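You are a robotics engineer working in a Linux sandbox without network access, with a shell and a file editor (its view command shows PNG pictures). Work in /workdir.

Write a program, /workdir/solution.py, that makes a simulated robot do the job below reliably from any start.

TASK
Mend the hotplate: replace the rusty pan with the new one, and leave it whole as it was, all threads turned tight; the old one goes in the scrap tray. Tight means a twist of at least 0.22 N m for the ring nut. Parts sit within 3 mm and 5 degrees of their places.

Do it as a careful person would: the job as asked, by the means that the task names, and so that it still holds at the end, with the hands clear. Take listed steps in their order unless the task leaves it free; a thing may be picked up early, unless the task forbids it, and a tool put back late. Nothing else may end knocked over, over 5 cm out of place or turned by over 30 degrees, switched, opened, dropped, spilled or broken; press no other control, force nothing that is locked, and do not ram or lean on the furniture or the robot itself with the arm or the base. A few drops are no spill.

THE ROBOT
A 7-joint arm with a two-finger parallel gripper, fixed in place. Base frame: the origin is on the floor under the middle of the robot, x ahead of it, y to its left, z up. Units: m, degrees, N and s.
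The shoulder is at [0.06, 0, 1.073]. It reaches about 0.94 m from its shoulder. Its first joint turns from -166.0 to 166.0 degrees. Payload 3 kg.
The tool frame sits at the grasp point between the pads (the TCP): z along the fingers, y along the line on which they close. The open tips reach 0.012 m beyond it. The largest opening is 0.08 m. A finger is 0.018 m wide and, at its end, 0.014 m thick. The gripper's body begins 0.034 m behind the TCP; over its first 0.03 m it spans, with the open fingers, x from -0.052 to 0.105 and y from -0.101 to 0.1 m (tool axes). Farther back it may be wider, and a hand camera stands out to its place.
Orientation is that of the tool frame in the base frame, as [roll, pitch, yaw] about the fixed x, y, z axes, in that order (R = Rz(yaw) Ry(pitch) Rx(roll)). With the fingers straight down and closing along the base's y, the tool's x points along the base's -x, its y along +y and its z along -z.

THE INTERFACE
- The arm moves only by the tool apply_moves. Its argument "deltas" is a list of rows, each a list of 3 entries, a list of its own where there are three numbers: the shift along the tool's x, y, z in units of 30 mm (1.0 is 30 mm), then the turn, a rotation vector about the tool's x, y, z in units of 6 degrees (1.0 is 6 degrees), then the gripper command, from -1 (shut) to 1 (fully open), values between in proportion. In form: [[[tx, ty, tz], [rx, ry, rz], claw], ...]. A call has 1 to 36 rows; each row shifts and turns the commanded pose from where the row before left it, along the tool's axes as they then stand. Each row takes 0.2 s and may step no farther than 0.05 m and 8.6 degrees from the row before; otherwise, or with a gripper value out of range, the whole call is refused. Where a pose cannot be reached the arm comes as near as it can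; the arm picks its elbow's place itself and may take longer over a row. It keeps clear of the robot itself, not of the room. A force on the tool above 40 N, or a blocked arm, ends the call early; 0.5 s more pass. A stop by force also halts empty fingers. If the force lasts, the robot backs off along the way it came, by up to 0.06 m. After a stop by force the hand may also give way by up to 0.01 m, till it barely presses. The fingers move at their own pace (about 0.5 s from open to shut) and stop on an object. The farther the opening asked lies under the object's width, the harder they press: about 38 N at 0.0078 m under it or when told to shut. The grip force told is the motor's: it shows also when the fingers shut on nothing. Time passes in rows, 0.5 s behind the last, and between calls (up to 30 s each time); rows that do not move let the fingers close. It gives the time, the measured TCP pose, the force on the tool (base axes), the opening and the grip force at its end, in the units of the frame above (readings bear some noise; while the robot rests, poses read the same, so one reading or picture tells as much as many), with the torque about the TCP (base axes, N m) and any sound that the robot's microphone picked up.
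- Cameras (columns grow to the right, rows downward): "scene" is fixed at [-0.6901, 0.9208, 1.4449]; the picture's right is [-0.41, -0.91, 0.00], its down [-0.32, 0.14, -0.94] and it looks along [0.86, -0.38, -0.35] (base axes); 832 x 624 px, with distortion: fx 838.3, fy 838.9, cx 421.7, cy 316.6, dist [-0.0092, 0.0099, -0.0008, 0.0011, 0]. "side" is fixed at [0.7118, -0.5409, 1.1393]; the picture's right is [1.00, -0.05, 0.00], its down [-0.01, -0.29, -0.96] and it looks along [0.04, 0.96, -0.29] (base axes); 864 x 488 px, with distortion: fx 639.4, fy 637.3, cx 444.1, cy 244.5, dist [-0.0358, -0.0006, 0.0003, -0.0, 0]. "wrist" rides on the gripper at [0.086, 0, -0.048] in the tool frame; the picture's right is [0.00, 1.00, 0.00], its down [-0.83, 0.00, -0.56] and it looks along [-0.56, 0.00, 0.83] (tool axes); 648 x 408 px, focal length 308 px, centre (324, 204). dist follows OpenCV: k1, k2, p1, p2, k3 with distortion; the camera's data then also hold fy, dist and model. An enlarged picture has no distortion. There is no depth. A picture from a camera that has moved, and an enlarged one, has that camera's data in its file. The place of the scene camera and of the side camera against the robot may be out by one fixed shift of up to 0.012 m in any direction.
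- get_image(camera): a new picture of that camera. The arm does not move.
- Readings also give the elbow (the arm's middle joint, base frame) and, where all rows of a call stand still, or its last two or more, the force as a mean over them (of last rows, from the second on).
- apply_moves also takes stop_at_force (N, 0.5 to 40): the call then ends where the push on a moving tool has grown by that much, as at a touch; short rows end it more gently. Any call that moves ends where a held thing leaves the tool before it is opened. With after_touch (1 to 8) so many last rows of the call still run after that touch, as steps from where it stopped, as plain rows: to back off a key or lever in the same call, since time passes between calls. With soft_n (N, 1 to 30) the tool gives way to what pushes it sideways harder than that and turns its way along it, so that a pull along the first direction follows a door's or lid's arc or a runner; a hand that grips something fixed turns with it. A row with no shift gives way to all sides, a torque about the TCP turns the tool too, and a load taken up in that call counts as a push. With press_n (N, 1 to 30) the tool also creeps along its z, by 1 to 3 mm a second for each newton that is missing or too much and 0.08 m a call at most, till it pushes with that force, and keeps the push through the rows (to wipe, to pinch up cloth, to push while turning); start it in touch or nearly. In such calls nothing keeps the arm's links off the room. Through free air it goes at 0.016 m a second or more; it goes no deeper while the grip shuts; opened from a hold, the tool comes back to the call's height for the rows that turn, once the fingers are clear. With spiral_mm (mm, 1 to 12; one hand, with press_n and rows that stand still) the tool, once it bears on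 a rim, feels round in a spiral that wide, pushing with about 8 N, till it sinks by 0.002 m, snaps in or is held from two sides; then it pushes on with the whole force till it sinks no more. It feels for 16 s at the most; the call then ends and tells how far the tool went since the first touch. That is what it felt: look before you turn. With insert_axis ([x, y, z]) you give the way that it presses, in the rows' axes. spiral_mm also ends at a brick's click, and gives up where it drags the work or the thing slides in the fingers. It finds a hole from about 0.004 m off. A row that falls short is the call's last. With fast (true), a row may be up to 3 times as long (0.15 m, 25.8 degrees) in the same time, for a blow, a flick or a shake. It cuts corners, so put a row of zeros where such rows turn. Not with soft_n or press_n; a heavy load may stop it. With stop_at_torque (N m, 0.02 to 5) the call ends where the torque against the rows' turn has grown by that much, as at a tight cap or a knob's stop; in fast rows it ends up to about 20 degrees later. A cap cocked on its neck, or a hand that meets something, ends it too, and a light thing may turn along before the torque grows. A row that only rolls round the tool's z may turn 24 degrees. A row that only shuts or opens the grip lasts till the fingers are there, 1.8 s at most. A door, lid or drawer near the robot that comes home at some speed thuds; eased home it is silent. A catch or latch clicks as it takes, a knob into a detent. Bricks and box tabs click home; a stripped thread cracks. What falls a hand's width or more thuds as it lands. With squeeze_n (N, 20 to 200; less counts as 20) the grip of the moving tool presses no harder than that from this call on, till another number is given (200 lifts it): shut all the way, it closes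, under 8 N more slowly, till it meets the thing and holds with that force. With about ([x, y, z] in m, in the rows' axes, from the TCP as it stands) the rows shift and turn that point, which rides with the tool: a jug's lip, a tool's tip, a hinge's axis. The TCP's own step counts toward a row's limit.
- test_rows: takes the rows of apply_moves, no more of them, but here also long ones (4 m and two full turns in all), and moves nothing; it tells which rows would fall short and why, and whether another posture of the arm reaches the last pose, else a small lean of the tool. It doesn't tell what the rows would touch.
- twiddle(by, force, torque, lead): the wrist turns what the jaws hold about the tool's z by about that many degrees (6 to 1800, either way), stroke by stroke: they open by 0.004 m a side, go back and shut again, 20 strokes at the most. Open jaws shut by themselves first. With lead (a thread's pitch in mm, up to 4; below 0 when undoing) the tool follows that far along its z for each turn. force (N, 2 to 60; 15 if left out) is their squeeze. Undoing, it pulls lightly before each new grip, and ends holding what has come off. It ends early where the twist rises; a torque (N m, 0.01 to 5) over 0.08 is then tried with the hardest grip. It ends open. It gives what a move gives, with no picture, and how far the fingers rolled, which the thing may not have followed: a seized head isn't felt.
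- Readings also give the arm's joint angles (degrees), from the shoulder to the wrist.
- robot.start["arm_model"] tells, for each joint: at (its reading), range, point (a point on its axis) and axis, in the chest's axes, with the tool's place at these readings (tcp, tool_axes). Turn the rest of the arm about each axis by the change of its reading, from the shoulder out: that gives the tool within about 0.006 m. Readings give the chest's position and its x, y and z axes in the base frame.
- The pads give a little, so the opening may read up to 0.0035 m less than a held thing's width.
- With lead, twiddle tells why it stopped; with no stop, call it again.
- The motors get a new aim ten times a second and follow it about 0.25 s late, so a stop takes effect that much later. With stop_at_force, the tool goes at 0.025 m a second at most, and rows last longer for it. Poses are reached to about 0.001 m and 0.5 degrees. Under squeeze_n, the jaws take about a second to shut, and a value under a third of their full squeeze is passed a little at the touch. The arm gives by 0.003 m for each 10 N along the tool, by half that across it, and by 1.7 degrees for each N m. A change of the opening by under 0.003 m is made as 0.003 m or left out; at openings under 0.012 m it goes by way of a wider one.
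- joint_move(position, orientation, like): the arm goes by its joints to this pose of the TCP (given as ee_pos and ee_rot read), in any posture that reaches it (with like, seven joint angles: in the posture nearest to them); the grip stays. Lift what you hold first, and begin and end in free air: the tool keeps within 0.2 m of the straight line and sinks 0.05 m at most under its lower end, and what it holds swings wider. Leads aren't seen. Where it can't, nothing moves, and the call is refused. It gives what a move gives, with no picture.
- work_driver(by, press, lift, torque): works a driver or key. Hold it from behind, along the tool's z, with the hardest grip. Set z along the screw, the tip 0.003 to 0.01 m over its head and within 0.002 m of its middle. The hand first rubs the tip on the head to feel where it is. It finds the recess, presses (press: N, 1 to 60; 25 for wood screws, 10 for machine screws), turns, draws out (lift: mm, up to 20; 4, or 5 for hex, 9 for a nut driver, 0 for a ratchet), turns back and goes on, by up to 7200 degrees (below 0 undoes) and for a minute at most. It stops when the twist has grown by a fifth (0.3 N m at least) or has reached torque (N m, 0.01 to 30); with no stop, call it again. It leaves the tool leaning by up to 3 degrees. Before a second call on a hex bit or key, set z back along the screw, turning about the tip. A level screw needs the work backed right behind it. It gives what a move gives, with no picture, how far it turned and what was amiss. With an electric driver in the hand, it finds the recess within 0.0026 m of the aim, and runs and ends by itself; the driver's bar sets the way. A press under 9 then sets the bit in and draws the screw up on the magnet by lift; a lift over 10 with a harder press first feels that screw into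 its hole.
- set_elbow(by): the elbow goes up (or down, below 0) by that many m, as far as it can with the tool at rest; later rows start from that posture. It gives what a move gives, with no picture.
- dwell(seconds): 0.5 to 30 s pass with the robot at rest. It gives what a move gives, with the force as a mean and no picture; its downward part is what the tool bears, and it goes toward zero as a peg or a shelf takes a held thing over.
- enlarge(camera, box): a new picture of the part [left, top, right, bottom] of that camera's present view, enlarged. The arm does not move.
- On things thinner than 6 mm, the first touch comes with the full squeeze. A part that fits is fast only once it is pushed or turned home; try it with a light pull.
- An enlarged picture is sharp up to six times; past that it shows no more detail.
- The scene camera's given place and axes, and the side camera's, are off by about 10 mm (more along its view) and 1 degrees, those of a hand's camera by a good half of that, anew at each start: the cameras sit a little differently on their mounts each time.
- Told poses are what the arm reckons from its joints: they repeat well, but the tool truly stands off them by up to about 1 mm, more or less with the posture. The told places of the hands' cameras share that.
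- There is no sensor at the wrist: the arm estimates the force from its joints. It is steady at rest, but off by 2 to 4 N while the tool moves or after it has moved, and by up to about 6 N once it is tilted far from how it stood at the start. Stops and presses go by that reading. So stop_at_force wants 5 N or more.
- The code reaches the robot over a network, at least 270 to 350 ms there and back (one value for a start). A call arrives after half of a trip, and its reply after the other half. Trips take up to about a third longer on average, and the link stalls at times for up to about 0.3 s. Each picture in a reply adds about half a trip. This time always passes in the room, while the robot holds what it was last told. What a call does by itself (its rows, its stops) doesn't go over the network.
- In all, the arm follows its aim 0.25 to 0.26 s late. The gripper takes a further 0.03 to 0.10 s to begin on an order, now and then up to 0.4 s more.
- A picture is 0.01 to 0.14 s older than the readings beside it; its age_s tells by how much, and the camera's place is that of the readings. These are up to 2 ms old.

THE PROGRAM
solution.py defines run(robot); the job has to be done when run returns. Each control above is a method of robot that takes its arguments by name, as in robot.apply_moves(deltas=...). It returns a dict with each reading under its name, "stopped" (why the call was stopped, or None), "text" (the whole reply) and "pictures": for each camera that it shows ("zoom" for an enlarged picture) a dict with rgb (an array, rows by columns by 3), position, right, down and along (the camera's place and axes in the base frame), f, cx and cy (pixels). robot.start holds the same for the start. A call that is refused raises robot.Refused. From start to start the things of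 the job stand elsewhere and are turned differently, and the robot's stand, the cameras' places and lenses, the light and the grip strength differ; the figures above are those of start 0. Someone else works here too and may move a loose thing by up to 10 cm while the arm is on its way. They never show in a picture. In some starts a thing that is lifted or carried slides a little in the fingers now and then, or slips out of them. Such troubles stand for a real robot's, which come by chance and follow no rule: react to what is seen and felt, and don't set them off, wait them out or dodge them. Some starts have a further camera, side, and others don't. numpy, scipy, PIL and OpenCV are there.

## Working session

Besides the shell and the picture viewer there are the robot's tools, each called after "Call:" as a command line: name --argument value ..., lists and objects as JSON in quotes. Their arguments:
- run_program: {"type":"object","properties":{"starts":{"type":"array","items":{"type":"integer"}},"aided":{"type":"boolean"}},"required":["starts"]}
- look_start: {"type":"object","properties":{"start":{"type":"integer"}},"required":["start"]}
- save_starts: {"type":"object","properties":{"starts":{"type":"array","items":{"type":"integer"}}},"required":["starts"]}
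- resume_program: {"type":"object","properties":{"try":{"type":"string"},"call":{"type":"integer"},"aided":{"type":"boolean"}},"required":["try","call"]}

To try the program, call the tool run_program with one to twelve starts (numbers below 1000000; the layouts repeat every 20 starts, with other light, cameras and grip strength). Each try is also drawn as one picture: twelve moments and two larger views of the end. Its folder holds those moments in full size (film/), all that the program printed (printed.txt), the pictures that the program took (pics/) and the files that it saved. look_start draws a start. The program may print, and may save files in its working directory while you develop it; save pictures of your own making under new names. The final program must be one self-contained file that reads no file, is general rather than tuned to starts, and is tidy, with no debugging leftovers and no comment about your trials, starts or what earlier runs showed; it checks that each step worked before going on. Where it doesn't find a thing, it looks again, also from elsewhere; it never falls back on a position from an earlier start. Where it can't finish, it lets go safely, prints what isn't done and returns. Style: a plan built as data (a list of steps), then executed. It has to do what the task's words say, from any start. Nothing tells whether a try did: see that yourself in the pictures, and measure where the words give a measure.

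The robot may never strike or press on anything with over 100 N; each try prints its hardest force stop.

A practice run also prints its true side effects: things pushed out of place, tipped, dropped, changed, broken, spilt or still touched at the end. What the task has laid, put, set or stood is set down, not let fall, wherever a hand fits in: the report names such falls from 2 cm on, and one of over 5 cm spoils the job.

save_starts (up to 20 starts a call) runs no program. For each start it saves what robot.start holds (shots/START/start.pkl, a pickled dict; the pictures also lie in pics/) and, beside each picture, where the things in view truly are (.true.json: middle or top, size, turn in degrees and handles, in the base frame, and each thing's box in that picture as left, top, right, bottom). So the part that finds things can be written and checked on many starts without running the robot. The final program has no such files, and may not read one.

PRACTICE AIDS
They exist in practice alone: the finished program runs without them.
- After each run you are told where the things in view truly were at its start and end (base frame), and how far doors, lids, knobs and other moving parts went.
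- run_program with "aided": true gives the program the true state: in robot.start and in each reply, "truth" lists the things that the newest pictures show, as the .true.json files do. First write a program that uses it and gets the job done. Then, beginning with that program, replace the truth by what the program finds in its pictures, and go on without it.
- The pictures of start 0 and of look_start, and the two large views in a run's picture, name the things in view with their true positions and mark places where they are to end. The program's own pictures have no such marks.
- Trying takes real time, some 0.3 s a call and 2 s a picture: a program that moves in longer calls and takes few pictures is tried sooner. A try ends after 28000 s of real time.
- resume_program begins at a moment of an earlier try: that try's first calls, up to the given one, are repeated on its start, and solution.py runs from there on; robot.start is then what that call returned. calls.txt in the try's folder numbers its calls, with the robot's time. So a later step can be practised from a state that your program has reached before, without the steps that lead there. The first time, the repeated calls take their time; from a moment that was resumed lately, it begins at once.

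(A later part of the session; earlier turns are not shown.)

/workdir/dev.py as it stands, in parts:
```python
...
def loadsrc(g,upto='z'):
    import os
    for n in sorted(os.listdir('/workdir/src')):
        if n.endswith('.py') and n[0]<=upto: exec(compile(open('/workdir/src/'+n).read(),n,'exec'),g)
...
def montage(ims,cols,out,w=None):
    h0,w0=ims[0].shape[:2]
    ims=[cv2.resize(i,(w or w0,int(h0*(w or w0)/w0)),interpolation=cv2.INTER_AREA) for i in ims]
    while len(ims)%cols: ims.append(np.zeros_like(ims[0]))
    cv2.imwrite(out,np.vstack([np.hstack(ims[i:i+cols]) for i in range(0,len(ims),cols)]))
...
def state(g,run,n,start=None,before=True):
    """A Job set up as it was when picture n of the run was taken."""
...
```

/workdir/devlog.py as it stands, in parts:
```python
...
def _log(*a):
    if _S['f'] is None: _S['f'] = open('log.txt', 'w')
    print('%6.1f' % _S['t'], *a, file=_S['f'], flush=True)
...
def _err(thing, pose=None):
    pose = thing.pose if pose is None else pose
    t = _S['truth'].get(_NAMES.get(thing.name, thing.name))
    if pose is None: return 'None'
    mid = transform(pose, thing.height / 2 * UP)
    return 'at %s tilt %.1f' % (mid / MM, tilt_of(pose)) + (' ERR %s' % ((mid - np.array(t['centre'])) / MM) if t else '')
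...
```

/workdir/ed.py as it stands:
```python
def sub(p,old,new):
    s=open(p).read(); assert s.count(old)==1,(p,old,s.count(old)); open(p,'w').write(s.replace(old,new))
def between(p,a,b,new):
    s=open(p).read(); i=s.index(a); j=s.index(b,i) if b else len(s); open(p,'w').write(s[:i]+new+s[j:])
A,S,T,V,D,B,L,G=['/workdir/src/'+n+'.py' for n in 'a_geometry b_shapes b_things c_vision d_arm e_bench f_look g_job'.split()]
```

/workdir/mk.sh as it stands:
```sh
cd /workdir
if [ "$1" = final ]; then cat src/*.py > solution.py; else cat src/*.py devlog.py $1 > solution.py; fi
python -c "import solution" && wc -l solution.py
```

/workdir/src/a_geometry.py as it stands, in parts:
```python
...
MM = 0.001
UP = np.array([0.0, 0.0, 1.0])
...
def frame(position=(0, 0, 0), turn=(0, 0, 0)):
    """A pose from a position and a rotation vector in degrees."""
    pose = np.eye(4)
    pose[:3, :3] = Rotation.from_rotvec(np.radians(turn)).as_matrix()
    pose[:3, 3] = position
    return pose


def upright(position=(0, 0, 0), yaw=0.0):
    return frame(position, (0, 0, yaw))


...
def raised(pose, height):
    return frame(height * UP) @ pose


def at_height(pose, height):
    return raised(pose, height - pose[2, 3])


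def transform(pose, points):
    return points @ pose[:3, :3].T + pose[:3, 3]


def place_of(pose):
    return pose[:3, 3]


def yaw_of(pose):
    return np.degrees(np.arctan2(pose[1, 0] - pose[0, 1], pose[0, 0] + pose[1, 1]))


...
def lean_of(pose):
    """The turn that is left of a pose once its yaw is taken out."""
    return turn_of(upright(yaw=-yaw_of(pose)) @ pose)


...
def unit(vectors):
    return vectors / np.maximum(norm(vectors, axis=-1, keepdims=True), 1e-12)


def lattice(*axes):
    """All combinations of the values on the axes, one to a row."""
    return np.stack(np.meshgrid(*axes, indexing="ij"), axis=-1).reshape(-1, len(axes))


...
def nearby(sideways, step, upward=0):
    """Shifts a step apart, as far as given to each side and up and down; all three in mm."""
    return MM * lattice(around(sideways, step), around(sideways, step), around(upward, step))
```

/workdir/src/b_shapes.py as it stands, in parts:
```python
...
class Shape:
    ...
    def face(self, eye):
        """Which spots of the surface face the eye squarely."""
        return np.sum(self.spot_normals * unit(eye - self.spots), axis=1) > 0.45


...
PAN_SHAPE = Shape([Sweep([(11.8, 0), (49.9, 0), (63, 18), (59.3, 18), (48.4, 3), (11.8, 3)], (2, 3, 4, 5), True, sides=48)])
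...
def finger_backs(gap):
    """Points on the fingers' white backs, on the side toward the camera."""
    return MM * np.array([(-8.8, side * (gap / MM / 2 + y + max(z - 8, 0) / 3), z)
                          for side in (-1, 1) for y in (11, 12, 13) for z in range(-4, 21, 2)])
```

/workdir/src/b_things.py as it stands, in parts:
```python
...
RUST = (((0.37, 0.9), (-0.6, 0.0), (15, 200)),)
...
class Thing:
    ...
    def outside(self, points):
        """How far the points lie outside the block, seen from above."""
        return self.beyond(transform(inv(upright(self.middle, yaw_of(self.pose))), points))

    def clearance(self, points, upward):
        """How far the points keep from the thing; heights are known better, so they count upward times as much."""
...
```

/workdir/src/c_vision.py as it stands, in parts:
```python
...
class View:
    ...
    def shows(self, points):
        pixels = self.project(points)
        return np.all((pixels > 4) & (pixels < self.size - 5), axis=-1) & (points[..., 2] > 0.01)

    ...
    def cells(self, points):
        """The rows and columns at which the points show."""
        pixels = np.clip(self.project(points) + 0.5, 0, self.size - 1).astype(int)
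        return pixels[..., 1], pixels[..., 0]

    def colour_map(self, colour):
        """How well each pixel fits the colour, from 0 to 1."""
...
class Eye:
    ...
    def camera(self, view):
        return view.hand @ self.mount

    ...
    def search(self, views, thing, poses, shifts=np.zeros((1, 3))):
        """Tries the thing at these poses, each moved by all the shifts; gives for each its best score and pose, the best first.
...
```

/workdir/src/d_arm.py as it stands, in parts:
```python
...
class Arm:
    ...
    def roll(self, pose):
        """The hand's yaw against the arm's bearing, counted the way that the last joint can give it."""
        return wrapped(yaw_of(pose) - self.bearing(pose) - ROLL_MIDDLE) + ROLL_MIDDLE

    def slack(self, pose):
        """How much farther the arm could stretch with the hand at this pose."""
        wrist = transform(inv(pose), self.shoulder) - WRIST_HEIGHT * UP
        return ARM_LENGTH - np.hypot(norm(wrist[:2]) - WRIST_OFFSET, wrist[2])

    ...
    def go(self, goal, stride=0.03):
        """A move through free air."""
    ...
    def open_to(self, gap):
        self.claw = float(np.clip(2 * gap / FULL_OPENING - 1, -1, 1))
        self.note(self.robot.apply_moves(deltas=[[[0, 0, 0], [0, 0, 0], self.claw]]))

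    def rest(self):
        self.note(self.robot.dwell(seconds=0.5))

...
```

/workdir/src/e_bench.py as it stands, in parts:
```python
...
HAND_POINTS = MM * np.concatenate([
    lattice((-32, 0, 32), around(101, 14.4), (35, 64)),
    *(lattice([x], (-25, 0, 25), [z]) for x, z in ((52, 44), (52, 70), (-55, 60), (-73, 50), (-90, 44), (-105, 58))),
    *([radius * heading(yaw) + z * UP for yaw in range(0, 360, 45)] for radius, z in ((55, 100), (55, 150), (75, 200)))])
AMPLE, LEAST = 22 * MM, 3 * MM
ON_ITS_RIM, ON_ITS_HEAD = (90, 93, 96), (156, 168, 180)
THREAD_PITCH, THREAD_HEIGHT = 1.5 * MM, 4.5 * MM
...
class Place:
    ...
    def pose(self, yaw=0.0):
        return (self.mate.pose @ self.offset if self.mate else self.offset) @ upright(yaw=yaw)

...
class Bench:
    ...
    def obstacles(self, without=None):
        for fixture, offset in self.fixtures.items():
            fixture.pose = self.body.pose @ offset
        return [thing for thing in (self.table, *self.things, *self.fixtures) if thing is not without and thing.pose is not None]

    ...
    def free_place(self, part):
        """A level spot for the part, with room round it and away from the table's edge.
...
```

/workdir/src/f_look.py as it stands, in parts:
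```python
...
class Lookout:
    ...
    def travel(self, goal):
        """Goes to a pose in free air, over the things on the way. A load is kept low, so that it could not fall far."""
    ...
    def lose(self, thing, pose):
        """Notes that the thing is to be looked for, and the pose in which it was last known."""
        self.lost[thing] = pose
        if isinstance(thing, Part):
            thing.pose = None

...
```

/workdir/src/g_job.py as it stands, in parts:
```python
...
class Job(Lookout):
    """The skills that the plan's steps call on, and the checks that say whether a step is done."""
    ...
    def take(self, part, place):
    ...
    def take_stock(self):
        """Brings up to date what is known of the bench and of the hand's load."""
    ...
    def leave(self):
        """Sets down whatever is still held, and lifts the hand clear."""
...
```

```bash
cd /workdir; ls runs | tail -1; cut -c1-190 runs/$(ls runs | tail -1)/log.txt
```

```text
049_start324
 923.8   v3 examine burner cap True flat 0.87 at [710.1 216.8 753.9] tilt 179.6 ERR [ 0.1  0.8 -1.1] cpu 0
 929.7   v4 glance tray 0.97/1.00 hotplate 0.92/0.95 grate 0.95/0.73 cap 0.95/1.00 crown 0.88/0.92 nut 0.00/0.13 pan 0.89/1.00 pan 0.98/0.84
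 929.7 STEP[384] fit burner cap
 942.8   v5 follow burner cap score 0.96 shown 1.00 at [710.6 215.9 754.8] tilt 180.0 ERR [ 0.6 -0.1 -0.2]
 947.8   gripped at tilt 48 roll -79 off [ 0.4  0.1 -0.4]
 951.4   taken gap 54.6 force 41.0
 968.0   v6 held burner cap None score 0.87 shown 0.62 at [718.6 227.7 809.4] tilt 88.0 ERR [-0.4  0.7  0.4] changed [-0.9 -0.  -1. ] 8.0
 968.0   lined up tilt 34 roll 101 droop 0.0
 973.6   let go, off [-0.1  1.1  1.4]
 979.2      slanted 0.42 at [704.3 218.9 760.8] tilt 8.8 ERR [-20.7  34.9   5.8]
 979.2   v7 LOSE burner cap
 979.2 TROUBLE in follow the burner cap is not where it should be
1005.1   v10 examine burner cap True flat 0.98 at [726.5 184.2 754.5] tilt 0.0 ERR [ 1.5  0.2 -0.5] cpu 0
1010.6   v11 glance tray 0.97/1.00 hotplate 0.92/0.95 grate 0.94/0.74 cap 0.97/1.00 crown 0.88/0.92 nut 0.00/0.13 pan 0.90/1.00 pan 0.97/0.84
1010.6 STEP[421] fit burner cap
1020.5   v12 follow burner cap score 0.98 shown 1.00 at [725.5 184.5 754.9] tilt 0.0 ERR [ 0.5  0.5 -0.1]
1025.5   gripped at tilt 0 roll 135 off [1.1 0.8 0.2]
1029.6   taken gap 54.6 force 41.3
1043.5   v13 held burner cap None score 0.92 shown 0.94 at [630.4 351.1 893.1] tilt 0.3 ERR [0.4 0.1 1.1] changed [ 0.3 -0.1  0.8] 0.4
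1043.5   v13 follow hotplate score 0.91 shown 0.70 at [630.9 350.5 779.2] tilt 0.0 ERR [  1.9   1.5 -13.8]
1043.5   lined up tilt 0 roll -90 droop 0.0
1049.6   let go, off [-0.1  0.6  0.3]
1055.3   v14 follow hotplate score 0.94 shown 0.75 at [630.8 350.6 779.1] tilt 0.0 ERR [  1.8   1.6 -13.9]
1055.3   v14 follow burner cap score 0.96 shown 1.00 at [630.2 351.6 850.5] tilt 0.0 ERR [0.2 0.6 0.5]
1064.3   v15 glance tray 0.98/1.00 hotplate 0.92/0.88 grate 0.95/0.73 cap 0.95/1.00 crown 0.40/0.17 nut 0.00/0.13 pan 0.89/1.00 pan 0.97/0.82
1064.3 STEP[448] fit pot grate
1072.7   v16 follow pot grate score 0.95 shown 0.97 at [896.8 -45.1 769.8] tilt 0.0 ERR [ 0.8 -0.1  0.8]
1077.8   gripped at tilt 0 roll 3 off [-1.6 -0.4  0.1]
1081.6   taken gap 7.8 force 41.0
1097.7   v17 held pot grate None score 0.94 shown 0.68 at [630.6 350.3 887.7] tilt 0.2 ERR [0.6 0.3 0.7] changed [0.6 0.1 0.3] 0.2
1097.7   v17 follow hotplate score 0.92 shown 0.66 at [630.3 350.7 779. ] tilt 0.0 ERR [  1.3   1.7 -14. ]
1097.7   lined up tilt 0 roll -31 droop 0.0
1103.7   let go, off [-0.2  0.7  0.3]
1109.7   v18 follow hotplate score 0.89 shown 0.47 at [630.4 350.4 778.8] tilt 0.0 ERR [  1.4   1.4 -14.2]
1109.7   v18 follow pot grate score 0.94 shown 0.94 at [630.3 351.2 844.7] tilt 0.0 ERR [0.3 0.2 0.7]
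1116.7   v19 glance tray 0.98/1.00 hotplate 0.90/0.69 grate 0.91/0.96 cap 0.94/0.65 crown 0.31/0.12 nut 0.00/0.13 pan 0.89/1.00 pan 0.93/0.64
1122.5 END cpu 7 pictures 19
```

```bash
cd /workdir; python - <<'E'
import cv2,numpy as np
ims=[cv2.imread('runs/049_start324/v%03d.png'%n) for n in (5,6,7,14)]
cv2.imwrite('/tmp/m.png',np.vstack([np.hstack(ims[:2]),np.hstack(ims[2:4])]))
E
```

```text
(no output)
```

View /tmp/m.png

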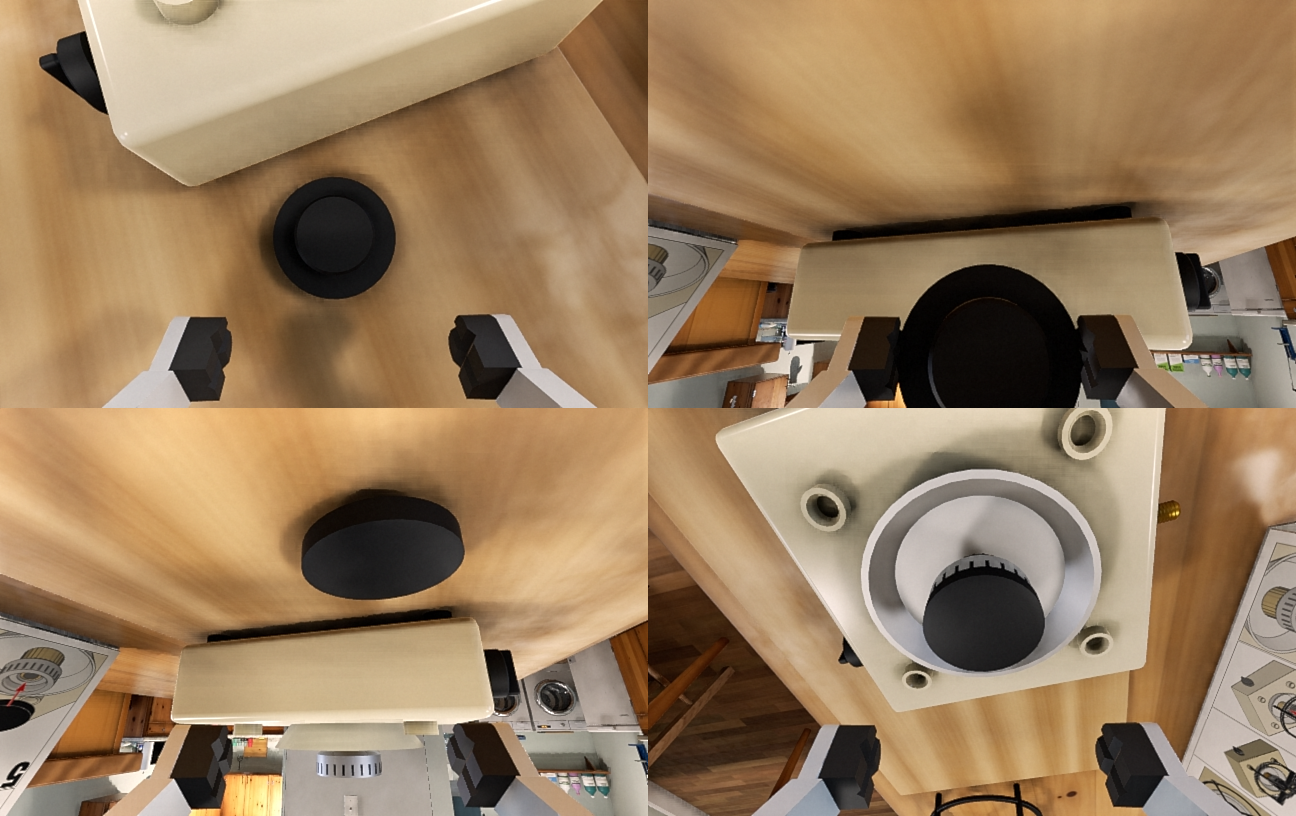

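```bash
cd /workdir; python - <<'E'
from ed import *
sub(B,"ON_ITS_RIM, ON_ITS_HEAD = (90, 93, 96), (156, 168, 180)","ON_ITS_RIM, ON_ITS_HEAD = (72, 78, 84, 87, 90, 93, 96), (156, 168, 180)")
E
cat > flips.py <<'E'

# deliberate edge drops and flips, practice only
_KINDS = ('edge', 'flip', 'edge')
def _run(robot):
    job = Job(robot); b, arm = job.bench, job.arm
    rng = np.random.default_rng(int(abs(robot.start['ee_pos'][1]) * 1e5) + 7)
    def achieve(skill, part, done):
        for k in range(14):
            try:
                job.take_stock()
                if done(part): return True
                skill(part)
            except Trouble as e:
                _log('T', e)
                if 'nowhere' in str(e): break
        print('FAILED', skill.__name__, part.name); return False
    def drop(part, kind):
        place = b.free_place(part); spot = place_of(place.pose())
        if kind == 'edge':
            job.take(part, place)
            way = unit((spot - b.body.middle) * (1, 1, 0)); r = 0.08; out = rng.uniform(-2, 16) * MM
            while b.body.outside(b.body.middle + r * way) < out: r += 0.001
            p = b.body.middle + r * way; p[2] = b.body.top + rng.uniform(25, 45) * MM + part.height
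            job.travel(upright(p, yaw_of(arm.hand)))
        else:
            grips = part.grips; part.grips = [(g, 0) for g, _ in grips if abs(lean_of(g)[1] - 48) < 1]
            try: job.take(part, None)
            finally: part.grips = grips
            spot = spot + 0.03 * unit((spot - b.body.middle) * (1, 1, 0))
            hands = [upright(spot + 0.085 * UP, yaw) @ frame(turn=(0, -78, 0)) for yaw in range(0, 360, 15)]
            room = [min(t.clearance(transform(h, HAND_POINTS), 2).min() for t in (*b.obstacles(part), b.backdrop)) - abs(abs(arm.roll(h) - 0) - 90) * 0.2 * MM - (arm.slack(h) < 0) - (abs(arm.roll(h) - 45) > 130) for h in hands]
            h = hands[int(np.argmax(room))]
            job.travel(at_height(h, 0.92)); arm.go(h)
        arm.open_to(part.opening); arm.rest(); _log('  DROPPED', kind, part.name)
        job.lose(part, arm.hand @ job.hold); job.held = None
        arm.go(raised(arm.hand, 0.08)); arm.go(upright(place_of(arm.hand), yaw_of(arm.hand)))
    if not achieve(job.set_aside, b.grate, b.parked): return
    for part in (b.cap, b.crown):
        for kind in _KINDS:
            try: drop(part, kind)
            except Trouble as e: _log('T(drop)', e)
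            if not achieve(job.fit, part, job.fitted): return
            _log('RESULT', kind, part.name, _err(part))
        if not achieve(job.set_aside, part, b.parked): return
    job.leave()
E
./mk.sh flips.py
```

```text
1652 solution.py
```

Call:
run_program --starts '[350,351,353,354]' --aided true

```text
start 350: the program ran to its end; ended at 73 s after 26 calls; force stops 0; side effects: none; picture: runs/050_start350/film.png
truly, at the start (base frame, m): hotplate middle [0.626, 0.375, 0.793], turned -39.0 degrees; new pan middle [0.792, 0.269, 0.756], turned -44.0 degrees; flame crown middle [0.627, 0.376, 0.839], turned -39.0 degrees; burner cap middle [0.627, 0.376, 0.85], turned -39.0 degrees; pot grate middle [0.627, 0.376, 0.844], turned -39.0 degrees; ring nut middle [0.627, 0.376, 0.821], turned -39.0 degrees; rusty pan middle [0.627, 0.376, 0.819], turned -39.0 degrees; scrap tray top [0.491, 0.554, 0.751], turned -44.0 degrees
truly, at the end (base frame, m): hotplate middle [0.626, 0.375, 0.793], turned -39.0 degrees; new pan middle [0.792, 0.269, 0.756], turned -44.0 degrees; flame crown middle [0.627, 0.376, 0.839], turned -39.0 degrees; burner cap middle [0.627, 0.376, 0.85], turned -39.0 degrees; pot grate middle [0.627, 0.376, 0.844], turned -39.0 degrees; ring nut middle [0.627, 0.376, 0.821], turned -39.0 degrees; rusty pan middle [0.627, 0.376, 0.819], turned -39.0 degrees; scrap tray top [0.491, 0.554, 0.751], turned -44.0 degrees
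FAILED g pot grate

start 351: the program ran to its end; ended at 1933 s after 927 calls; force stops 0; side effects: none; picture: runs/050_start351/film.png
truly, at the start (base frame, m): hotplate middle [0.535, 0.393, 0.793], turned -49.0 degrees; new pan middle [0.673, 0.226, 0.756], turned 108.0 degrees; flame crown middle [0.536, 0.394, 0.839], turned -49.0 degrees; burner cap middle [0.536, 0.394, 0.85], turned -49.0 degrees; pot grate middle [0.536, 0.394, 0.844], turned -49.0 degrees; ring nut middle [0.536, 0.394, 0.821], turned -49.0 degrees; rusty pan middle [0.536, 0.394, 0.819], turned -49.0 degrees; scrap tray top [0.417, 0.573, 0.751], turned -48.0 degrees
truly, at the end (base frame, m): hotplate middle [0.537, 0.393, 0.793], turned -49.0 degrees; new pan middle [0.636, 0.23, 0.756], turned 61.0 degrees; flame crown middle [0.735, 0.174, 0.757], turned -122.0 degrees; burner cap middle [0.236, 0.673, 0.743], turned 172.0 degrees; pot grate middle [0.858, 0.059, 0.769], turned -45.0 degrees; ring nut middle [0.537, 0.394, 0.821], turned -49.0 degrees; rusty pan middle [0.537, 0.394, 0.819], turned -49.0 degrees; scrap tray top [0.427, 0.575, 0.751], turned -48.0 degrees

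start 353: the program ran to its end; ended at 1640 s after 830 calls; force stops 1, the hardest at 40 N; side effects: none; picture: runs/050_start353/film.png
truly, at the start (base frame, m): hotplate middle [0.625, 0.426, 0.793], turned -43.0 degrees; new pan middle [0.72, 0.198, 0.756], turned 140.0 degrees; flame crown middle [0.626, 0.426, 0.839], turned -43.0 degrees; burner cap middle [0.626, 0.426, 0.85], turned -43.0 degrees; pot grate middle [0.626, 0.426, 0.844], turned -43.0 degrees; ring nut middle [0.626, 0.426, 0.821], turned -43.0 degrees; rusty pan middle [0.626, 0.426, 0.819], turned -43.0 degrees; scrap tray top [0.438, 0.519, 0.751], turned -43.0 degrees; scrap tray middle [0.438, 0.519, 0.759], turned -43.0 degrees; maple pastry board middle [0.606, 0.377, 0.741], turned -43.0 degrees
truly, at the end (base frame, m): hotplate middle [0.625, 0.426, 0.793], turned -43.0 degrees; new pan middle [0.707, 0.163, 0.756], turned 171.0 degrees; flame crown middle [0.738, 0.273, 0.757], turned -127.0 degrees; burner cap middle [0.754, 0.086, 0.755], turned -143.0 degrees; pot grate middle [0.254, 0.672, 0.769], turned 45.0 degrees; ring nut middle [0.626, 0.426, 0.821], turned -43.0 degrees; rusty pan middle [0.626, 0.426, 0.819], turned -43.0 degrees; scrap tray top [0.438, 0.519, 0.751], turned -43.0 degrees

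start 354: the program ran to its end; ended at 1051 s after 601 calls; force stops 0; side effects: none; picture: runs/050_start354/film.png
truly, at the start (base frame, m): hotplate middle [0.73, 0.377, 0.793], turned -52.0 degrees; new pan middle [0.862, 0.22, 0.756], turned 58.0 degrees; flame crown middle [0.731, 0.378, 0.839], turned -52.0 degrees; burner cap middle [0.731, 0.378, 0.85], turned -52.0 degrees; pot grate middle [0.731, 0.378, 0.844], turned -52.0 degrees; ring nut middle [0.731, 0.378, 0.821], turned -52.0 degrees; rusty pan middle [0.731, 0.378, 0.819], turned -52.0 degrees; scrap tray top [0.551, 0.498, 0.751], turned -47.0 degrees
truly, at the end (base frame, m): hotplate middle [0.73, 0.377, 0.793], turned -52.0 degrees; new pan middle [0.864, 0.219, 0.756], turned 54.0 degrees; flame crown middle [0.731, 0.378, 0.839], turned -52.0 degrees; burner cap middle [0.743, 0.165, 0.774], turned -47.0 degrees; pot grate middle [0.37, 0.653, 0.769], turned 45.0 degrees; ring nut middle [0.731, 0.378, 0.821], turned -52.0 degrees; rusty pan middle [0.731, 0.378, 0.819], turned -52.0 degrees; scrap tray top [0.551, 0.498, 0.751], turned -47.0 degrees; maple pastry board middle [0.709, 0.344, 0.741], turned -47.0 degrees; scrap tray middle [0.551, 0.498, 0.759], turned -47.0 degrees
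FAILED g burner cap
```

```bash
cd /workdir; for d in runs/050*; do echo == $d; grep "DROPPED\|RESULT\|examine\|TROUBLE\|T(drop\|gripped at tilt [1-9]\|lined up tilt [1-9]\|FAILED\|force on the" $d/log.txt | cut -c1-140; done
```

```text
== runs/050_start350
  72.6 TROUBLE in survey the hotplate is nowhere to be seen
== runs/050_start351
 115.3   v15 examine scrap tray True flat 0.98 at [416.1 573.4 759. ] tilt 0.0 ERR [-0.9  0.4 -0. ] cpu 2
 136.3   v18 examine new pan True flat 0.95 at [672.5 226.5 756.3] tilt 0.0 ERR [-0.5  0.5  0.3] cpu 0
 215.2   DROPPED edge burner cap
 240.4   v27 examine burner cap True flat 0.82 at [376.3 559.7 759. ] tilt 179.9 ERR [-0.7 -0.3  0. ] cpu 0
 272.6   gripped at tilt 30 roll 3 off [-0.2  0.2 -0.1]
 289.4   lined up tilt 54 roll 90 droop 0.0
 363.6 RESULT edge burner cap at [536.4 394.7 850.4] tilt 0.0 ERR [0.4 0.7 0.4]
 376.6   gripped at tilt 48 roll 46 off [-0.2 -0.3 -0.4]
 397.9   DROPPED flip burner cap
 426.2   v42 examine burner cap True flat 0.88 at [253.3 685.5 742.2] tilt 179.8 ERR [ 0.3  0.5 -0.8] cpu 0
 451.2   gripped at tilt 48 roll 88 off [ 0.8 -0.6  0.2]
 472.0   lined up tilt 39 roll -30 droop 0.0
 482.9 TROUBLE in follow the burner cap is not where it should be
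 502.9   v50 examine burner cap True flat 0.98 at [211.9 647.2 742.8] tilt 0.0 ERR [-0.1  0.2 -0.2] cpu 0
 558.8 RESULT flip burner cap at [536.2 393.8 850.4] tilt 0.0 ERR [ 0.2 -0.2  0.4]
 582.4   DROPPED edge burner cap
 602.2   v59 examine burner cap False flat 0.09 at [537.4 394.1 838. ] tilt 123.5 ERR [  72.4 -100.9   67. ] cpu 2
 620.0   v61 examine burner cap False flat 0.12 at [539.4 395.8 835.8] tilt 154.1 ERR [ 74.4 -99.2  64.8] cpu 2
 641.3   v64 examine burner cap False flat 0.00 at [378.5 700.9 755.1] tilt 0.0 ERR [-86.5 205.9 -15.9] cpu 1
 662.5   v66 examine burner cap True flat 0.48 at [465.  495.3 770.6] tilt 134.9 ERR [ 0.   0.3 -0.4] cpu 3
 695.8 TROUBLE in close_in the fingers met something on their way to the burner cap
 719.0   v71 examine burner cap True flat 0.45 at [465.6 495.  771.5] tilt 132.8 ERR [-0.4 -0.   0.5] cpu 3
 745.1 TROUBLE in close_in the fingers met something on their way to the burner cap
 773.8   v76 examine burner cap True flat 0.46 at [465.8 494.6 771.9] tilt 130.7 ERR [-0.2 -0.4 -0.1] cpu 3
 807.4 TROUBLE in close_in the fingers met something on their way to the burner cap
 831.1   v81 examine burner cap True flat 0.52 at [466.2 493.5 772.6] tilt 129.5 ERR [ 0.2 -0.5  0.6] cpu 3
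 857.5 TROUBLE in close_in the fingers met something on their way to the burner cap
 885.9   v86 examine burner cap True flat 0.48 at [466.4 494.  772.8] tilt 127.2 ERR [-0.6  0.  -0.2] cpu 3
 919.0 TROUBLE in close_in the fingers met something on their way to the burner cap
 947.5   v91 examine burner cap True flat 0.48 at [467.9 494.8 773. ] tilt 126.5 ERR [-0.1 -0.2 -0. ] cpu 2
 980.4 TROUBLE in close_in the fingers met something on their way to the burner cap
1006.0   v96 examine burner cap False flat 0.00 at [940.6  90.5 751.1] tilt 55.8 ERR [ 470.6 -402.5  -23.9] cpu 1
1028.0   v98 examine burner cap True flat 0.42 at [470.  494.8 773.6] tilt 61.7 ERR [-0.   1.8 -1.4] cpu 2
1069.3   gripped at tilt 48 roll 80 off [-1.2  1.2  1.2]
1090.3   lined up tilt 27 roll -75 droop 0.0
1158.3 RESULT edge burner cap at [536.8 393.5 850.5] tilt 0.0 ERR [-0.2 -0.5  0.5]
1196.2   lined up tilt 1 roll 30 droop 0.0
1239.8   DROPPED edge flame crown
1261.7   v121 examine flame crown True flat 0.69 at [696.3 313.8 757.2] tilt 179.7 ERR [-0.7  0.8  0.2] cpu 3
1289.1   gripped at tilt 30 roll 94 off [ 0.7 -1.   2.7]
1317.2   lined up tilt 57 roll 83 droop 0.0
1327.9 TROUBLE in follow the flame crown is not where it should be
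1354.6   v130 examine flame crown True flat 0.50 at [163.9 660.2 762.3] tilt 89.6 ERR [-0.1  0.2  0.3] cpu 2
1376.5   gripped at tilt 43 roll -94 off [-0.9  0.7 -0. ]
1398.8   lined up tilt 24 roll 95 droop 0.0
1471.1 RESULT edge flame crown at [536.4 393.8 839.3] tilt 0.0 ERR [-0.6 -0.2  0.3]
1484.2   gripped at tilt 48 roll -43 off [-1.1 -0.1 -0.1]
1500.9 T(drop) the arm was stopped on its way
1514.8   lined up tilt 49 roll -43 droop 0.0
1534.3 RESULT flip flame crown at [537.3 394.9 839.4] tilt 0.0 ERR [-0.7 -0.1  0.4]
1559.2   DROPPED edge flame crown
1581.3   v147 examine flame crown True flat 0.69 at [712.6 299.8 756.9] tilt 179.7 ERR [-0.4 -0.2 -0.1] cpu 3
1626.5 TROUBLE in follow the flame crown is not where it should be
1649.1   v154 examine flame crown True flat 0.68 at [712.4 300.  757. ] tilt 179.5 ERR [-0.6 -0.   0. ] cpu 3
1672.6   gripped at tilt 12 roll 76 off [ 0.1 -0.1 -0.1]
1695.0   lined up tilt 13 roll -21 droop 0.0
1732.8   v162 examine new pan True flat 0.95 at [635.7 230.6 756.3] tilt 0.0 ERR [-0.3  0.6  0.3] cpu 0
1746.5 TROUBLE in close_in the hand has no room to take the flame crown
1774.5   gripped at tilt 48 roll 62 off [-0.4  0.4 -0.2]
1789.7   lined up tilt 35 roll -20 droop 0.0
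1800.3 TROUBLE in follow the flame crown is not where it should be
1820.3   v171 examine flame crown True flat 0.96 at [150.5 609.8 745. ] tilt 0.0 ERR [-0.5 -0.2  0. ] cpu 1
1876.1 RESULT edge flame crown at [537.8 394.2 839.5] tilt 0.0 ERR [-0.2  0.2  0.5]
== runs/050_start353
  96.6   v13 examine scrap tray True flat 0.97 at [438.2 518.3 758.7] tilt 0.0 ERR [ 0.2 -0.7 -0.3] cpu 2
 114.7   v16 examine new pan True flat 0.92 at [719.7 196.8 755.9] tilt 0.0 ERR [-0.3 -1.2 -0.1] cpu 0
 195.1   DROPPED edge burner cap
 217.1   v25 examine burner cap True flat 0.81 at [692.5 290.4 753.9] tilt 179.7 ERR [ 0.5 -0.6 -1.1] cpu 0
 255.5   gripped at tilt 24 roll -70 off [ 0.3 -0.3  0.3]
 314.4   gripped at tilt 48 roll -94 off [0.5 0.2 0.2]
 333.4   lined up tilt 41 roll 53 droop 0.0
 344.7 TROUBLE in follow the burner cap is not where it should be
 366.4   v39 examine burner cap False flat 0.22 at [624.3 425.5 834.5] tilt 151.4 ERR [-135.7  330.5   59.5] cpu 2
 383.4   v41 examine burner cap True flat 0.59 at [760.8  94.4 774.2] tilt 88.9 ERR [ 0.8 -0.6 -0.8] cpu 2
 404.1   gripped at tilt 42 roll 48 off [ 0.1  0.3 -0.1]
 421.1   lined up tilt 48 roll -65 droop 0.0
 485.9 RESULT edge burner cap at [625.6 425.9 850.3] tilt 0.0 ERR [ 0.6 -0.1  0.3]
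 501.5   gripped at tilt 48 roll -80 off [-0.4  0.6 -0.4]
 524.0   DROPPED flip burner cap
 548.2   v55 examine burner cap True flat 0.88 at [765.6  29.8 754.5] tilt 179.6 ERR [ 0.6 -0.2 -0.5] cpu 1
 574.9   gripped at tilt 48 roll -97 off [-0.7 -0.4  0.4]
 594.5   lined up tilt 40 roll 53 droop 0.0
 605.4 TROUBLE in follow the burner cap is not where it should be
 625.8   v62 examine burner cap True flat 0.58 at [750.7 100.  773.6] tilt 89.3 ERR [ 0.7 -0.  -0.4] cpu 3
 646.9   gripped at tilt 42 roll 47 off [ 1.  -0.1  3. ]
 662.8   lined up tilt 49 roll -65 droop 0.0
 727.6 RESULT flip burner cap at [625.9 425.9 850.4] tilt 0.0 ERR [ 0.9 -0.1  0.4]
 753.0   DROPPED edge burner cap
 773.3   v76 examine burner cap True flat 0.86 at [681.6 290.  753.8] tilt 179.8 ERR [-0.4  0.  -1.2] cpu 0
 796.9   gripped at tilt 24 roll -76 off [-0.3 -0.3  0.2]
 847.8   gripped at tilt 48 roll -84 off [-0.3  0.2  0.3]
 866.6   lined up tilt 41 roll 53 droop 0.0
 877.6 TROUBLE in follow the burner cap is not where it should be
 898.0   v87 examine burner cap True flat 0.59 at [754.4 100.4 774.6] tilt 89.1 ERR [ 0.4 -0.6 -0.4] cpu 2
 918.2   gripped at tilt 42 roll 47 off [0.8 0.2 2.9]
 937.1   lined up tilt 49 roll 101 droop 0.0
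 958.4 RESULT edge burner cap at [626.  425.5 849.9] tilt 0.0 ERR [-0.  -0.5 -0.1]
1038.1   DROPPED edge flame crown
1058.3   v102 examine flame crown True flat 0.72 at [745.1 321.1 757.3] tilt 179.7 ERR [ 1.1 -0.9  0.3] cpu 3
1087.2   gripped at tilt 30 roll 106 off [-0.3  1.4  0.4]
1121.4   lined up tilt 54 roll 106 droop 0.0
1132.7 TROUBLE in follow the flame crown is not where it should be
1156.2   v113 examine flame crown True flat 0.47 at [853.1 -22.5 762. ] tilt 90.1 ERR [ 0.1 -0.5 -0. ] cpu 2
1180.5   gripped at tilt 34 roll 110 off [-0.5 -0.9  0.3]
1199.1   lined up tilt 25 roll -84 droop 0.0
1269.7 RESULT edge flame crown at [626.  425.5 838.8] tilt 0.0 ERR [ 0.  -0.5 -0.2]
1285.6   gripped at tilt 48 roll -80 off [0.2 0.5 0. ]
1308.1   stop[660] apply_moves stopped in row 1: the force on the tool passed its l [ 0.9 -3.1  3.7] gap 0.052
1308.1 T(drop) the arm was stopped on its way
1325.4   lined up tilt 49 roll -80 droop 0.0
1363.6   v129 examine new pan True flat 0.92 at [707.5 161.8 755.9] tilt 0.0 ERR [ 0.5 -1.2 -0.1] cpu 0
1369.2 RESULT flip flame crown at [626.  426.2 838.9] tilt 0.0 ERR [-0.  -0.8 -0.1]
1394.7   DROPPED edge flame crown
1414.6   v134 examine flame crown True flat 0.70 at [724.9 303.8 756.5] tilt 179.6 ERR [ 0.9 -0.2 -0.5] cpu 2
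1438.7   gripped at tilt 30 roll 108 off [-0.3 -0.5  0.1]
1460.2   lined up tilt 54 roll -98 droop 0.0
1506.5 TROUBLE in take the flame crown did not come up with the fingers
1526.4   v143 examine flame crown True flat 0.93 at [777.3 292.2 756.7] tilt 0.0 ERR [ 0.3 -0.8 -0.3] cpu 1
1583.4 RESULT edge flame crown at [626.5 426.6 839.6] tilt 0.0 ERR [ 0.5 -0.4  0.6]
== runs/050_start354
  95.3   v13 examine scrap tray True flat 0.98 at [551.  497.9 759.7] tilt 0.0 ERR [ 0.  -0.1  0.7] cpu 2
 113.7   v16 examine new pan True flat 0.89 at [861.9 220.  756.6] tilt 0.0 ERR [-0.1 -0.   0.6] cpu 0
 191.7   DROPPED edge burner cap
 211.3   v25 examine burner cap True flat 0.85 at [768.9 195.6 754.9] tilt 179.9 ERR [ 0.9  0.6 -0.1] cpu 0
 235.6 TROUBLE in close_in the fingers met something on their way to the burner cap
 257.4   v30 examine burner cap True flat 0.83 at [768.8 195.4 754.7] tilt 179.7 ERR [ 0.8  0.4 -0.3] cpu 1
 277.4   gripped at tilt 12 roll -43 off [-0.2 -0.   0.2]
 290.3   lined up tilt 12 roll 45 droop 0.0
 326.6   gripped at tilt 48 roll -92 off [-0.1 -0.2 -0.1]
 344.3   lined up tilt 42 roll 32 droop 0.0
 356.0 TROUBLE in follow the burner cap is not where it should be
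 376.5   v41 examine burner cap True flat 0.43 at [740.3 164.6 774.3] tilt 88.9 ERR [ 0.3  0.6 -0.7] cpu 2
 400.0   gripped at tilt 39 roll 27 off [ 0.2  0.2 -0.2]
 408.9   lined up tilt 41 roll 31 droop 0.0
 419.5 TROUBLE in follow the burner cap is not where it should be
 439.0   v49 examine burner cap True flat 0.42 at [741.2 169.2 774.5] tilt 88.9 ERR [ 0.2  0.2 -0.5] cpu 2
 470.4   gripped at tilt 40 roll 29 off [-0.6 -0.1 -0.2]
 479.2   lined up tilt 41 roll 31 droop 0.0
 489.9 TROUBLE in follow the burner cap is not where it should be
 509.7   v59 examine burner cap True flat 0.42 at [741.9 169.4 774.3] tilt 88.8 ERR [-0.1  0.4 -0.7] cpu 2
 532.9   gripped at tilt 39 roll 30 off [-0.2  0.3  0.1]
 541.6   lined up tilt 41 roll 31 droop 0.0
 552.1 TROUBLE in follow the burner cap is not where it should be
 571.7   v67 examine burner cap True flat 0.41 at [740.2 169.  774.2] tilt 89.2 ERR [ 0.2 -0.  -0.8] cpu 2
 595.2   gripped at tilt 38 roll 31 off [ 0.2 -0.2 -0.4]
 603.4   lined up tilt 42 roll 31 droop 0.0
 614.2 TROUBLE in follow the burner cap is not where it should be
 633.5   v75 examine burner cap True flat 0.41 at [737.9 174.  774.9] tilt 88.9 ERR [ 0.9  0.  -0.1] cpu 2
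 657.1   gripped at tilt 39 roll 30 off [-0.3 -0.1 -0.2]
 663.7   lined up tilt 41 roll 31 droop 0.0
 674.2 TROUBLE in follow the burner cap is not where it should be
 693.7   v83 examine burner cap True flat 0.41 at [732.3 176.9 774.1] tilt 88.9 ERR [0.3 0.9 0.1] cpu 2
 713.4   gripped at tilt 40 roll 36 off [-0.2 -0.7 -1.1]
 722.2   lined up tilt 40 roll 31 droop 0.0
 732.9 TROUBLE in follow the burner cap is not where it should be
 752.5   v90 examine burner cap True flat 0.43 at [742.  170.5 774.4] tilt 89.0 ERR [ 0.   0.5 -0.6] cpu 2
 783.4   gripped at tilt 38 roll 32 off [-0.8  0.1 -0.4]
 789.8   lined up tilt 42 roll 31 droop 0.0
 800.4 TROUBLE in follow the burner cap is not where it should be
 819.8   v100 examine burner cap True flat 0.42 at [739.9 173.7 774.8] tilt 88.8 ERR [-0.1  0.7 -0.2] cpu 2
 850.6   gripped at tilt 39 roll 29 off [-0.3  0.  -0.3]
 857.2   lined up tilt 41 roll 31 droop 0.0
 868.0 TROUBLE in follow the burner cap is not where it should be
 887.6   v110 examine burner cap True flat 0.41 at [739.5 172.5 774.4] tilt 88.8 ERR [ 0.5  0.5 -0.6] cpu 2
 910.4   gripped at tilt 40 roll 29 off [-0.2  0.3 -0.3]
 917.0   lined up tilt 42 roll 31 droop 0.0
 928.0 TROUBLE in follow the burner cap is not where it should be
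 947.4   v118 examine burner cap True flat 0.43 at [739.  171.9 774. ] tilt 88.7 ERR [-0.   0.9  0. ] cpu 2
 966.8   gripped at tilt 41 roll 30 off [-0.5  0.3  0.8]
 973.1   lined up tilt 43 roll 31 droop 0.0
 983.8 TROUBLE in follow the burner cap is not where it should be
1003.4   v125 examine burner cap True flat 0.41 at [736.7 174.2 774.2] tilt 88.9 ERR [ 0.7  0.2 -0.8] cpu 2
1030.8   gripped at tilt 40 roll 27 off [ 0.2  0.6 -0.3]
1039.7   lined up tilt 41 roll 30 droop 0.0
1050.4 TROUBLE in follow the burner cap is not where it should be
```

```bash
cd /workdir; cat runs/050_start350/log.txt; ls runs/050_start350; python - <<'E'
import cv2,numpy as np,glob
from dev import montage
ims=[cv2.imread(f) for f in sorted(glob.glob('runs/050_start350/v0*.png'))]
montage(ims,3,'/tmp/m.png',560)
E
```

```text
  72.6 TROUBLE in survey the hotplate is nowhere to be seen
  72.6 T the hotplate is nowhere to be seen
  72.6 END cpu 23 pictures 8
calls.txt
film
film.png
log.txt
pics
printed.txt
solution.py
v001.pkl
v001.png
v002.pkl
v002.png
v003.pkl
v003.png
v004.pkl
v004.png
v005.pkl
v005.png
v006.pkl
v006.png
v007.pkl
v007.png
v008.pkl
v008.png
```

View /tmp/m.png

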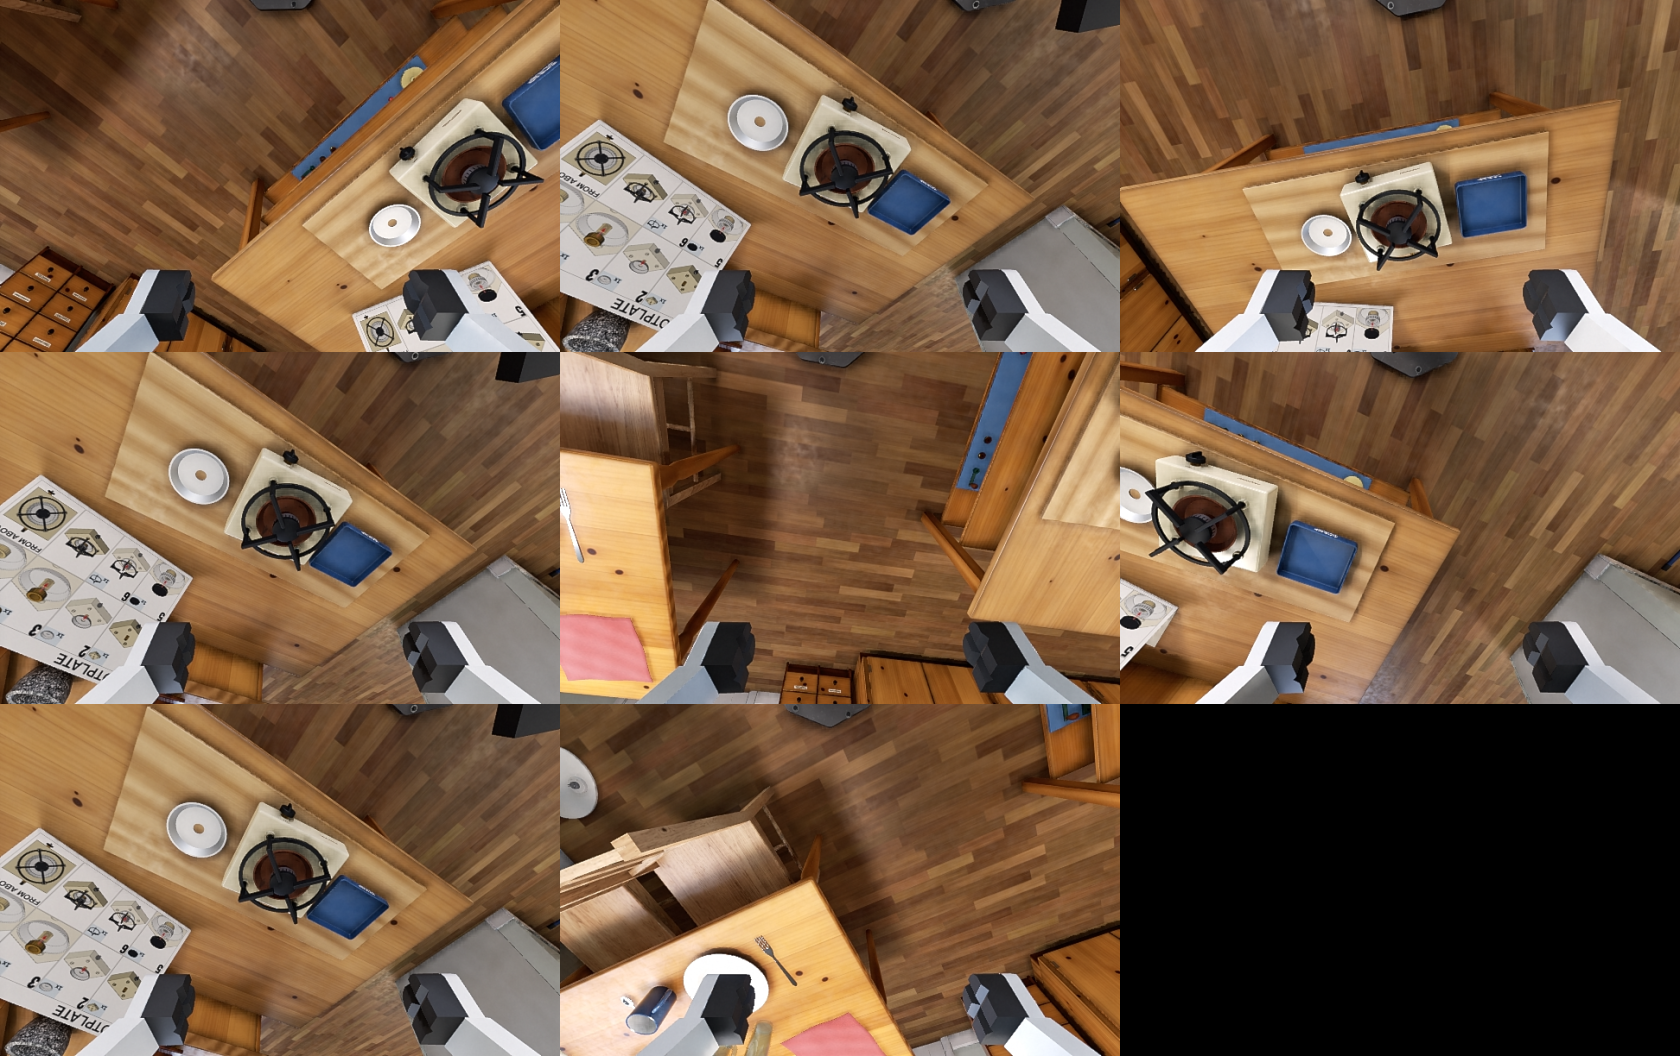

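```bash
cd /workdir; export OMP_NUM_THREADS=1 OPENBLAS_NUM_THREADS=1; cat > t33.py <<'E'
from dev import *
g={}; loadsrc(g); globals().update(g)
np.set_printoptions(precision=2,suppress=True)
run='/workdir/runs/050_start350'
for n in (1,2,3,4,6,7):
    J,d,names=state(g,run,n); bench,eye,view=J.bench,J.eye,J.view; camera=eye.camera(view)
    for thing in bench.things: thing.pose=None
    pixels = lattice(*(np.arange(18, size, 36) for size in view.size))
    rays = np.column_stack([(pixels - view.centre) / view.focal, np.ones(len(pixels))]) @ camera[:3, :3].T
    poses = [upright(place_of(camera) - ray * drop / ray[2]) for drop in 0.3 * 1.05 ** np.arange(16) for ray in rays if ray[2] < -0.5]
    R=eye.search([view], bench.grate, poses, nearby(36, 4))
    rings = [pose for _, pose in R[:12]]
    grates = eye.search([view], bench.grate, [ring @ upright(yaw=yaw) for ring in rings for yaw in range(0, 90, 5)], nearby(4, 2))
    print(n,'rings',[('%.2f'%s,np.round(place_of(p)/MM)) for s,p in R[:3]])
    for score,pose in grates[:3]: print('   ',round(score,2),place_of(pose)/MM,round(yaw_of(pose)),'pan %.2f'%eye.search([view], bench.old_pan, [pose], nearby(6, 2))[0][0])
    pose=upright((0.627,0.376,0.81),6)
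    at=inv(camera)@grates[0][1]; sp=transform(at,PAN_SHAPE.spots[PAN_SHAPE.face(place_of(inv(at)))][:40]); px=view.image[view.cells(sp)]
    lg=np.log(px+10); print('   pan colour r/g',np.percentile(lg[:,0]-lg[:,1],[10,30,50,70,90]),'b/g',np.percentile(lg[:,2]-lg[:,1],[10,50,90]),'bright',np.median(px.max(axis=1)), 'fit %.2f'%view.colour_map(RUST)[view.cells(sp)].mean())
    backs = transform(inv(eye.mount), finger_backs(J.arm.gap)); print('   white',np.median(view.image[view.cells(backs[view.shows(backs)])],axis=0))
im=cv2.imread(run+'/v002.png'); cv2.imwrite('/tmp/m.png',cv2.resize(im[100:290,240:460],None,fx=4,fy=4,interpolation=cv2.INTER_CUBIC))
E
python t33.py
```

```text
1 rings [('0.78', array([631., 389., 802.])), ('0.77', array([634., 388., 802.])), ('0.75', array([646., 414., 776.]))]
    0.92 [632.81 387.11 801.71] 5 pan 0.77
    0.92 [631.6  387.69 801.71] 5 pan 0.77
    0.83 [630.81 387.11 801.71] 10 pan 0.76
   pan colour r/g [-0.02  0.01  0.46  0.55  0.61] b/g [-0.36 -0.24  0.12] bright 51.420776 fit 0.53
   white [87.5  52.9  42.72]
2 rings [('0.86', array([1358.,  804.,  868.])), ('0.86', array([1274.,  737.,  908.])), ('0.86', array([1397.,  832.,  847.]))]
    0.89 [1358.23  803.83  868.42] 30 pan 0.00
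    0.88 [1315.06  765.52  888.52] 30 pan 0.00
    0.88 [1362.23  803.83  868.42] 25 pan 0.00
   pan colour r/g [0.04 0.09 0.22 0.29 0.3 ] b/g [-0.43 -0.2  -0.01] bright 169.4292 fit 0.00
   white [173.62 148.8  125.23]
3 rings [('0.72', array([674., 416., 749.])), ('0.70', array([657., 394., 776.])), ('0.69', array([692., 426., 721.]))]
    0.83 [636.06 386.93 801.51] 5 pan 0.73
    0.82 [652.64 398.15 775.86] 5 pan 0.63
    0.79 [636.06 386.93 801.51] 10 pan 0.72
   pan colour r/g [-0.    0.13  0.52  0.55  0.58] b/g [-0.37 -0.21  0.08] bright 51.60517 fit 0.59
   white [185.58 132.04  74.83]
4 rings [('0.88', array([1720.,  930.,  777.])), ('0.87', array([1664.,  887.,  802.])), ('0.87', array([1709., 1052.,  696.]))]
    0.87 [1704.89 1052.01  696.22] 70 pan 0.00
    0.86 [1763.74 1089.66  666.52] 65 pan 0.00
    0.86 [1706.89 1050.01  696.22] 65 pan 0.00
   pan colour r/g [0.02 0.08 0.1  0.27 0.31] b/g [-0.41 -0.05 -0.01] bright 81.31909 fit 0.00
   white [175.25 163.03 139.05]
6 rings [('0.75', array([626., 381., 802.])), ('0.75', array([627., 378., 802.])), ('0.72', array([658., 385., 776.]))]
    0.93 [628.75 380.19 801.51] 5 pan 0.77
    0.93 [627.96 381.48 801.51] 5 pan 0.78
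    0.86 [606.23 377.64 825.94] 5 pan 0.72
   pan colour r/g [-0.01  0.01  0.52  0.57  0.64] b/g [-0.38 -0.29  0.05] bright 51.651 fit 0.57
   white [154.23 104.45  54.31]
7 rings [('0.86', array([1596.,  982.,  751.])), ('0.86', array([1758., 1106.,  666.])), ('0.86', array([1699., 1056.,  696.]))]
    0.88 [1542.6   936.72  777.  ] 80 pan 0.00
    0.87 [1369.88  788.67  867.97] 20 pan 0.00
    0.87 [1369.88  790.67  867.97] 40 pan 0.00
   pan colour r/g [0.02 0.05 0.09 0.29 0.3 ] b/g [-0.42 -0.03 -0.  ] bright 128.82211 fit 0.00
   white [173.77 160.59 134.45]
```

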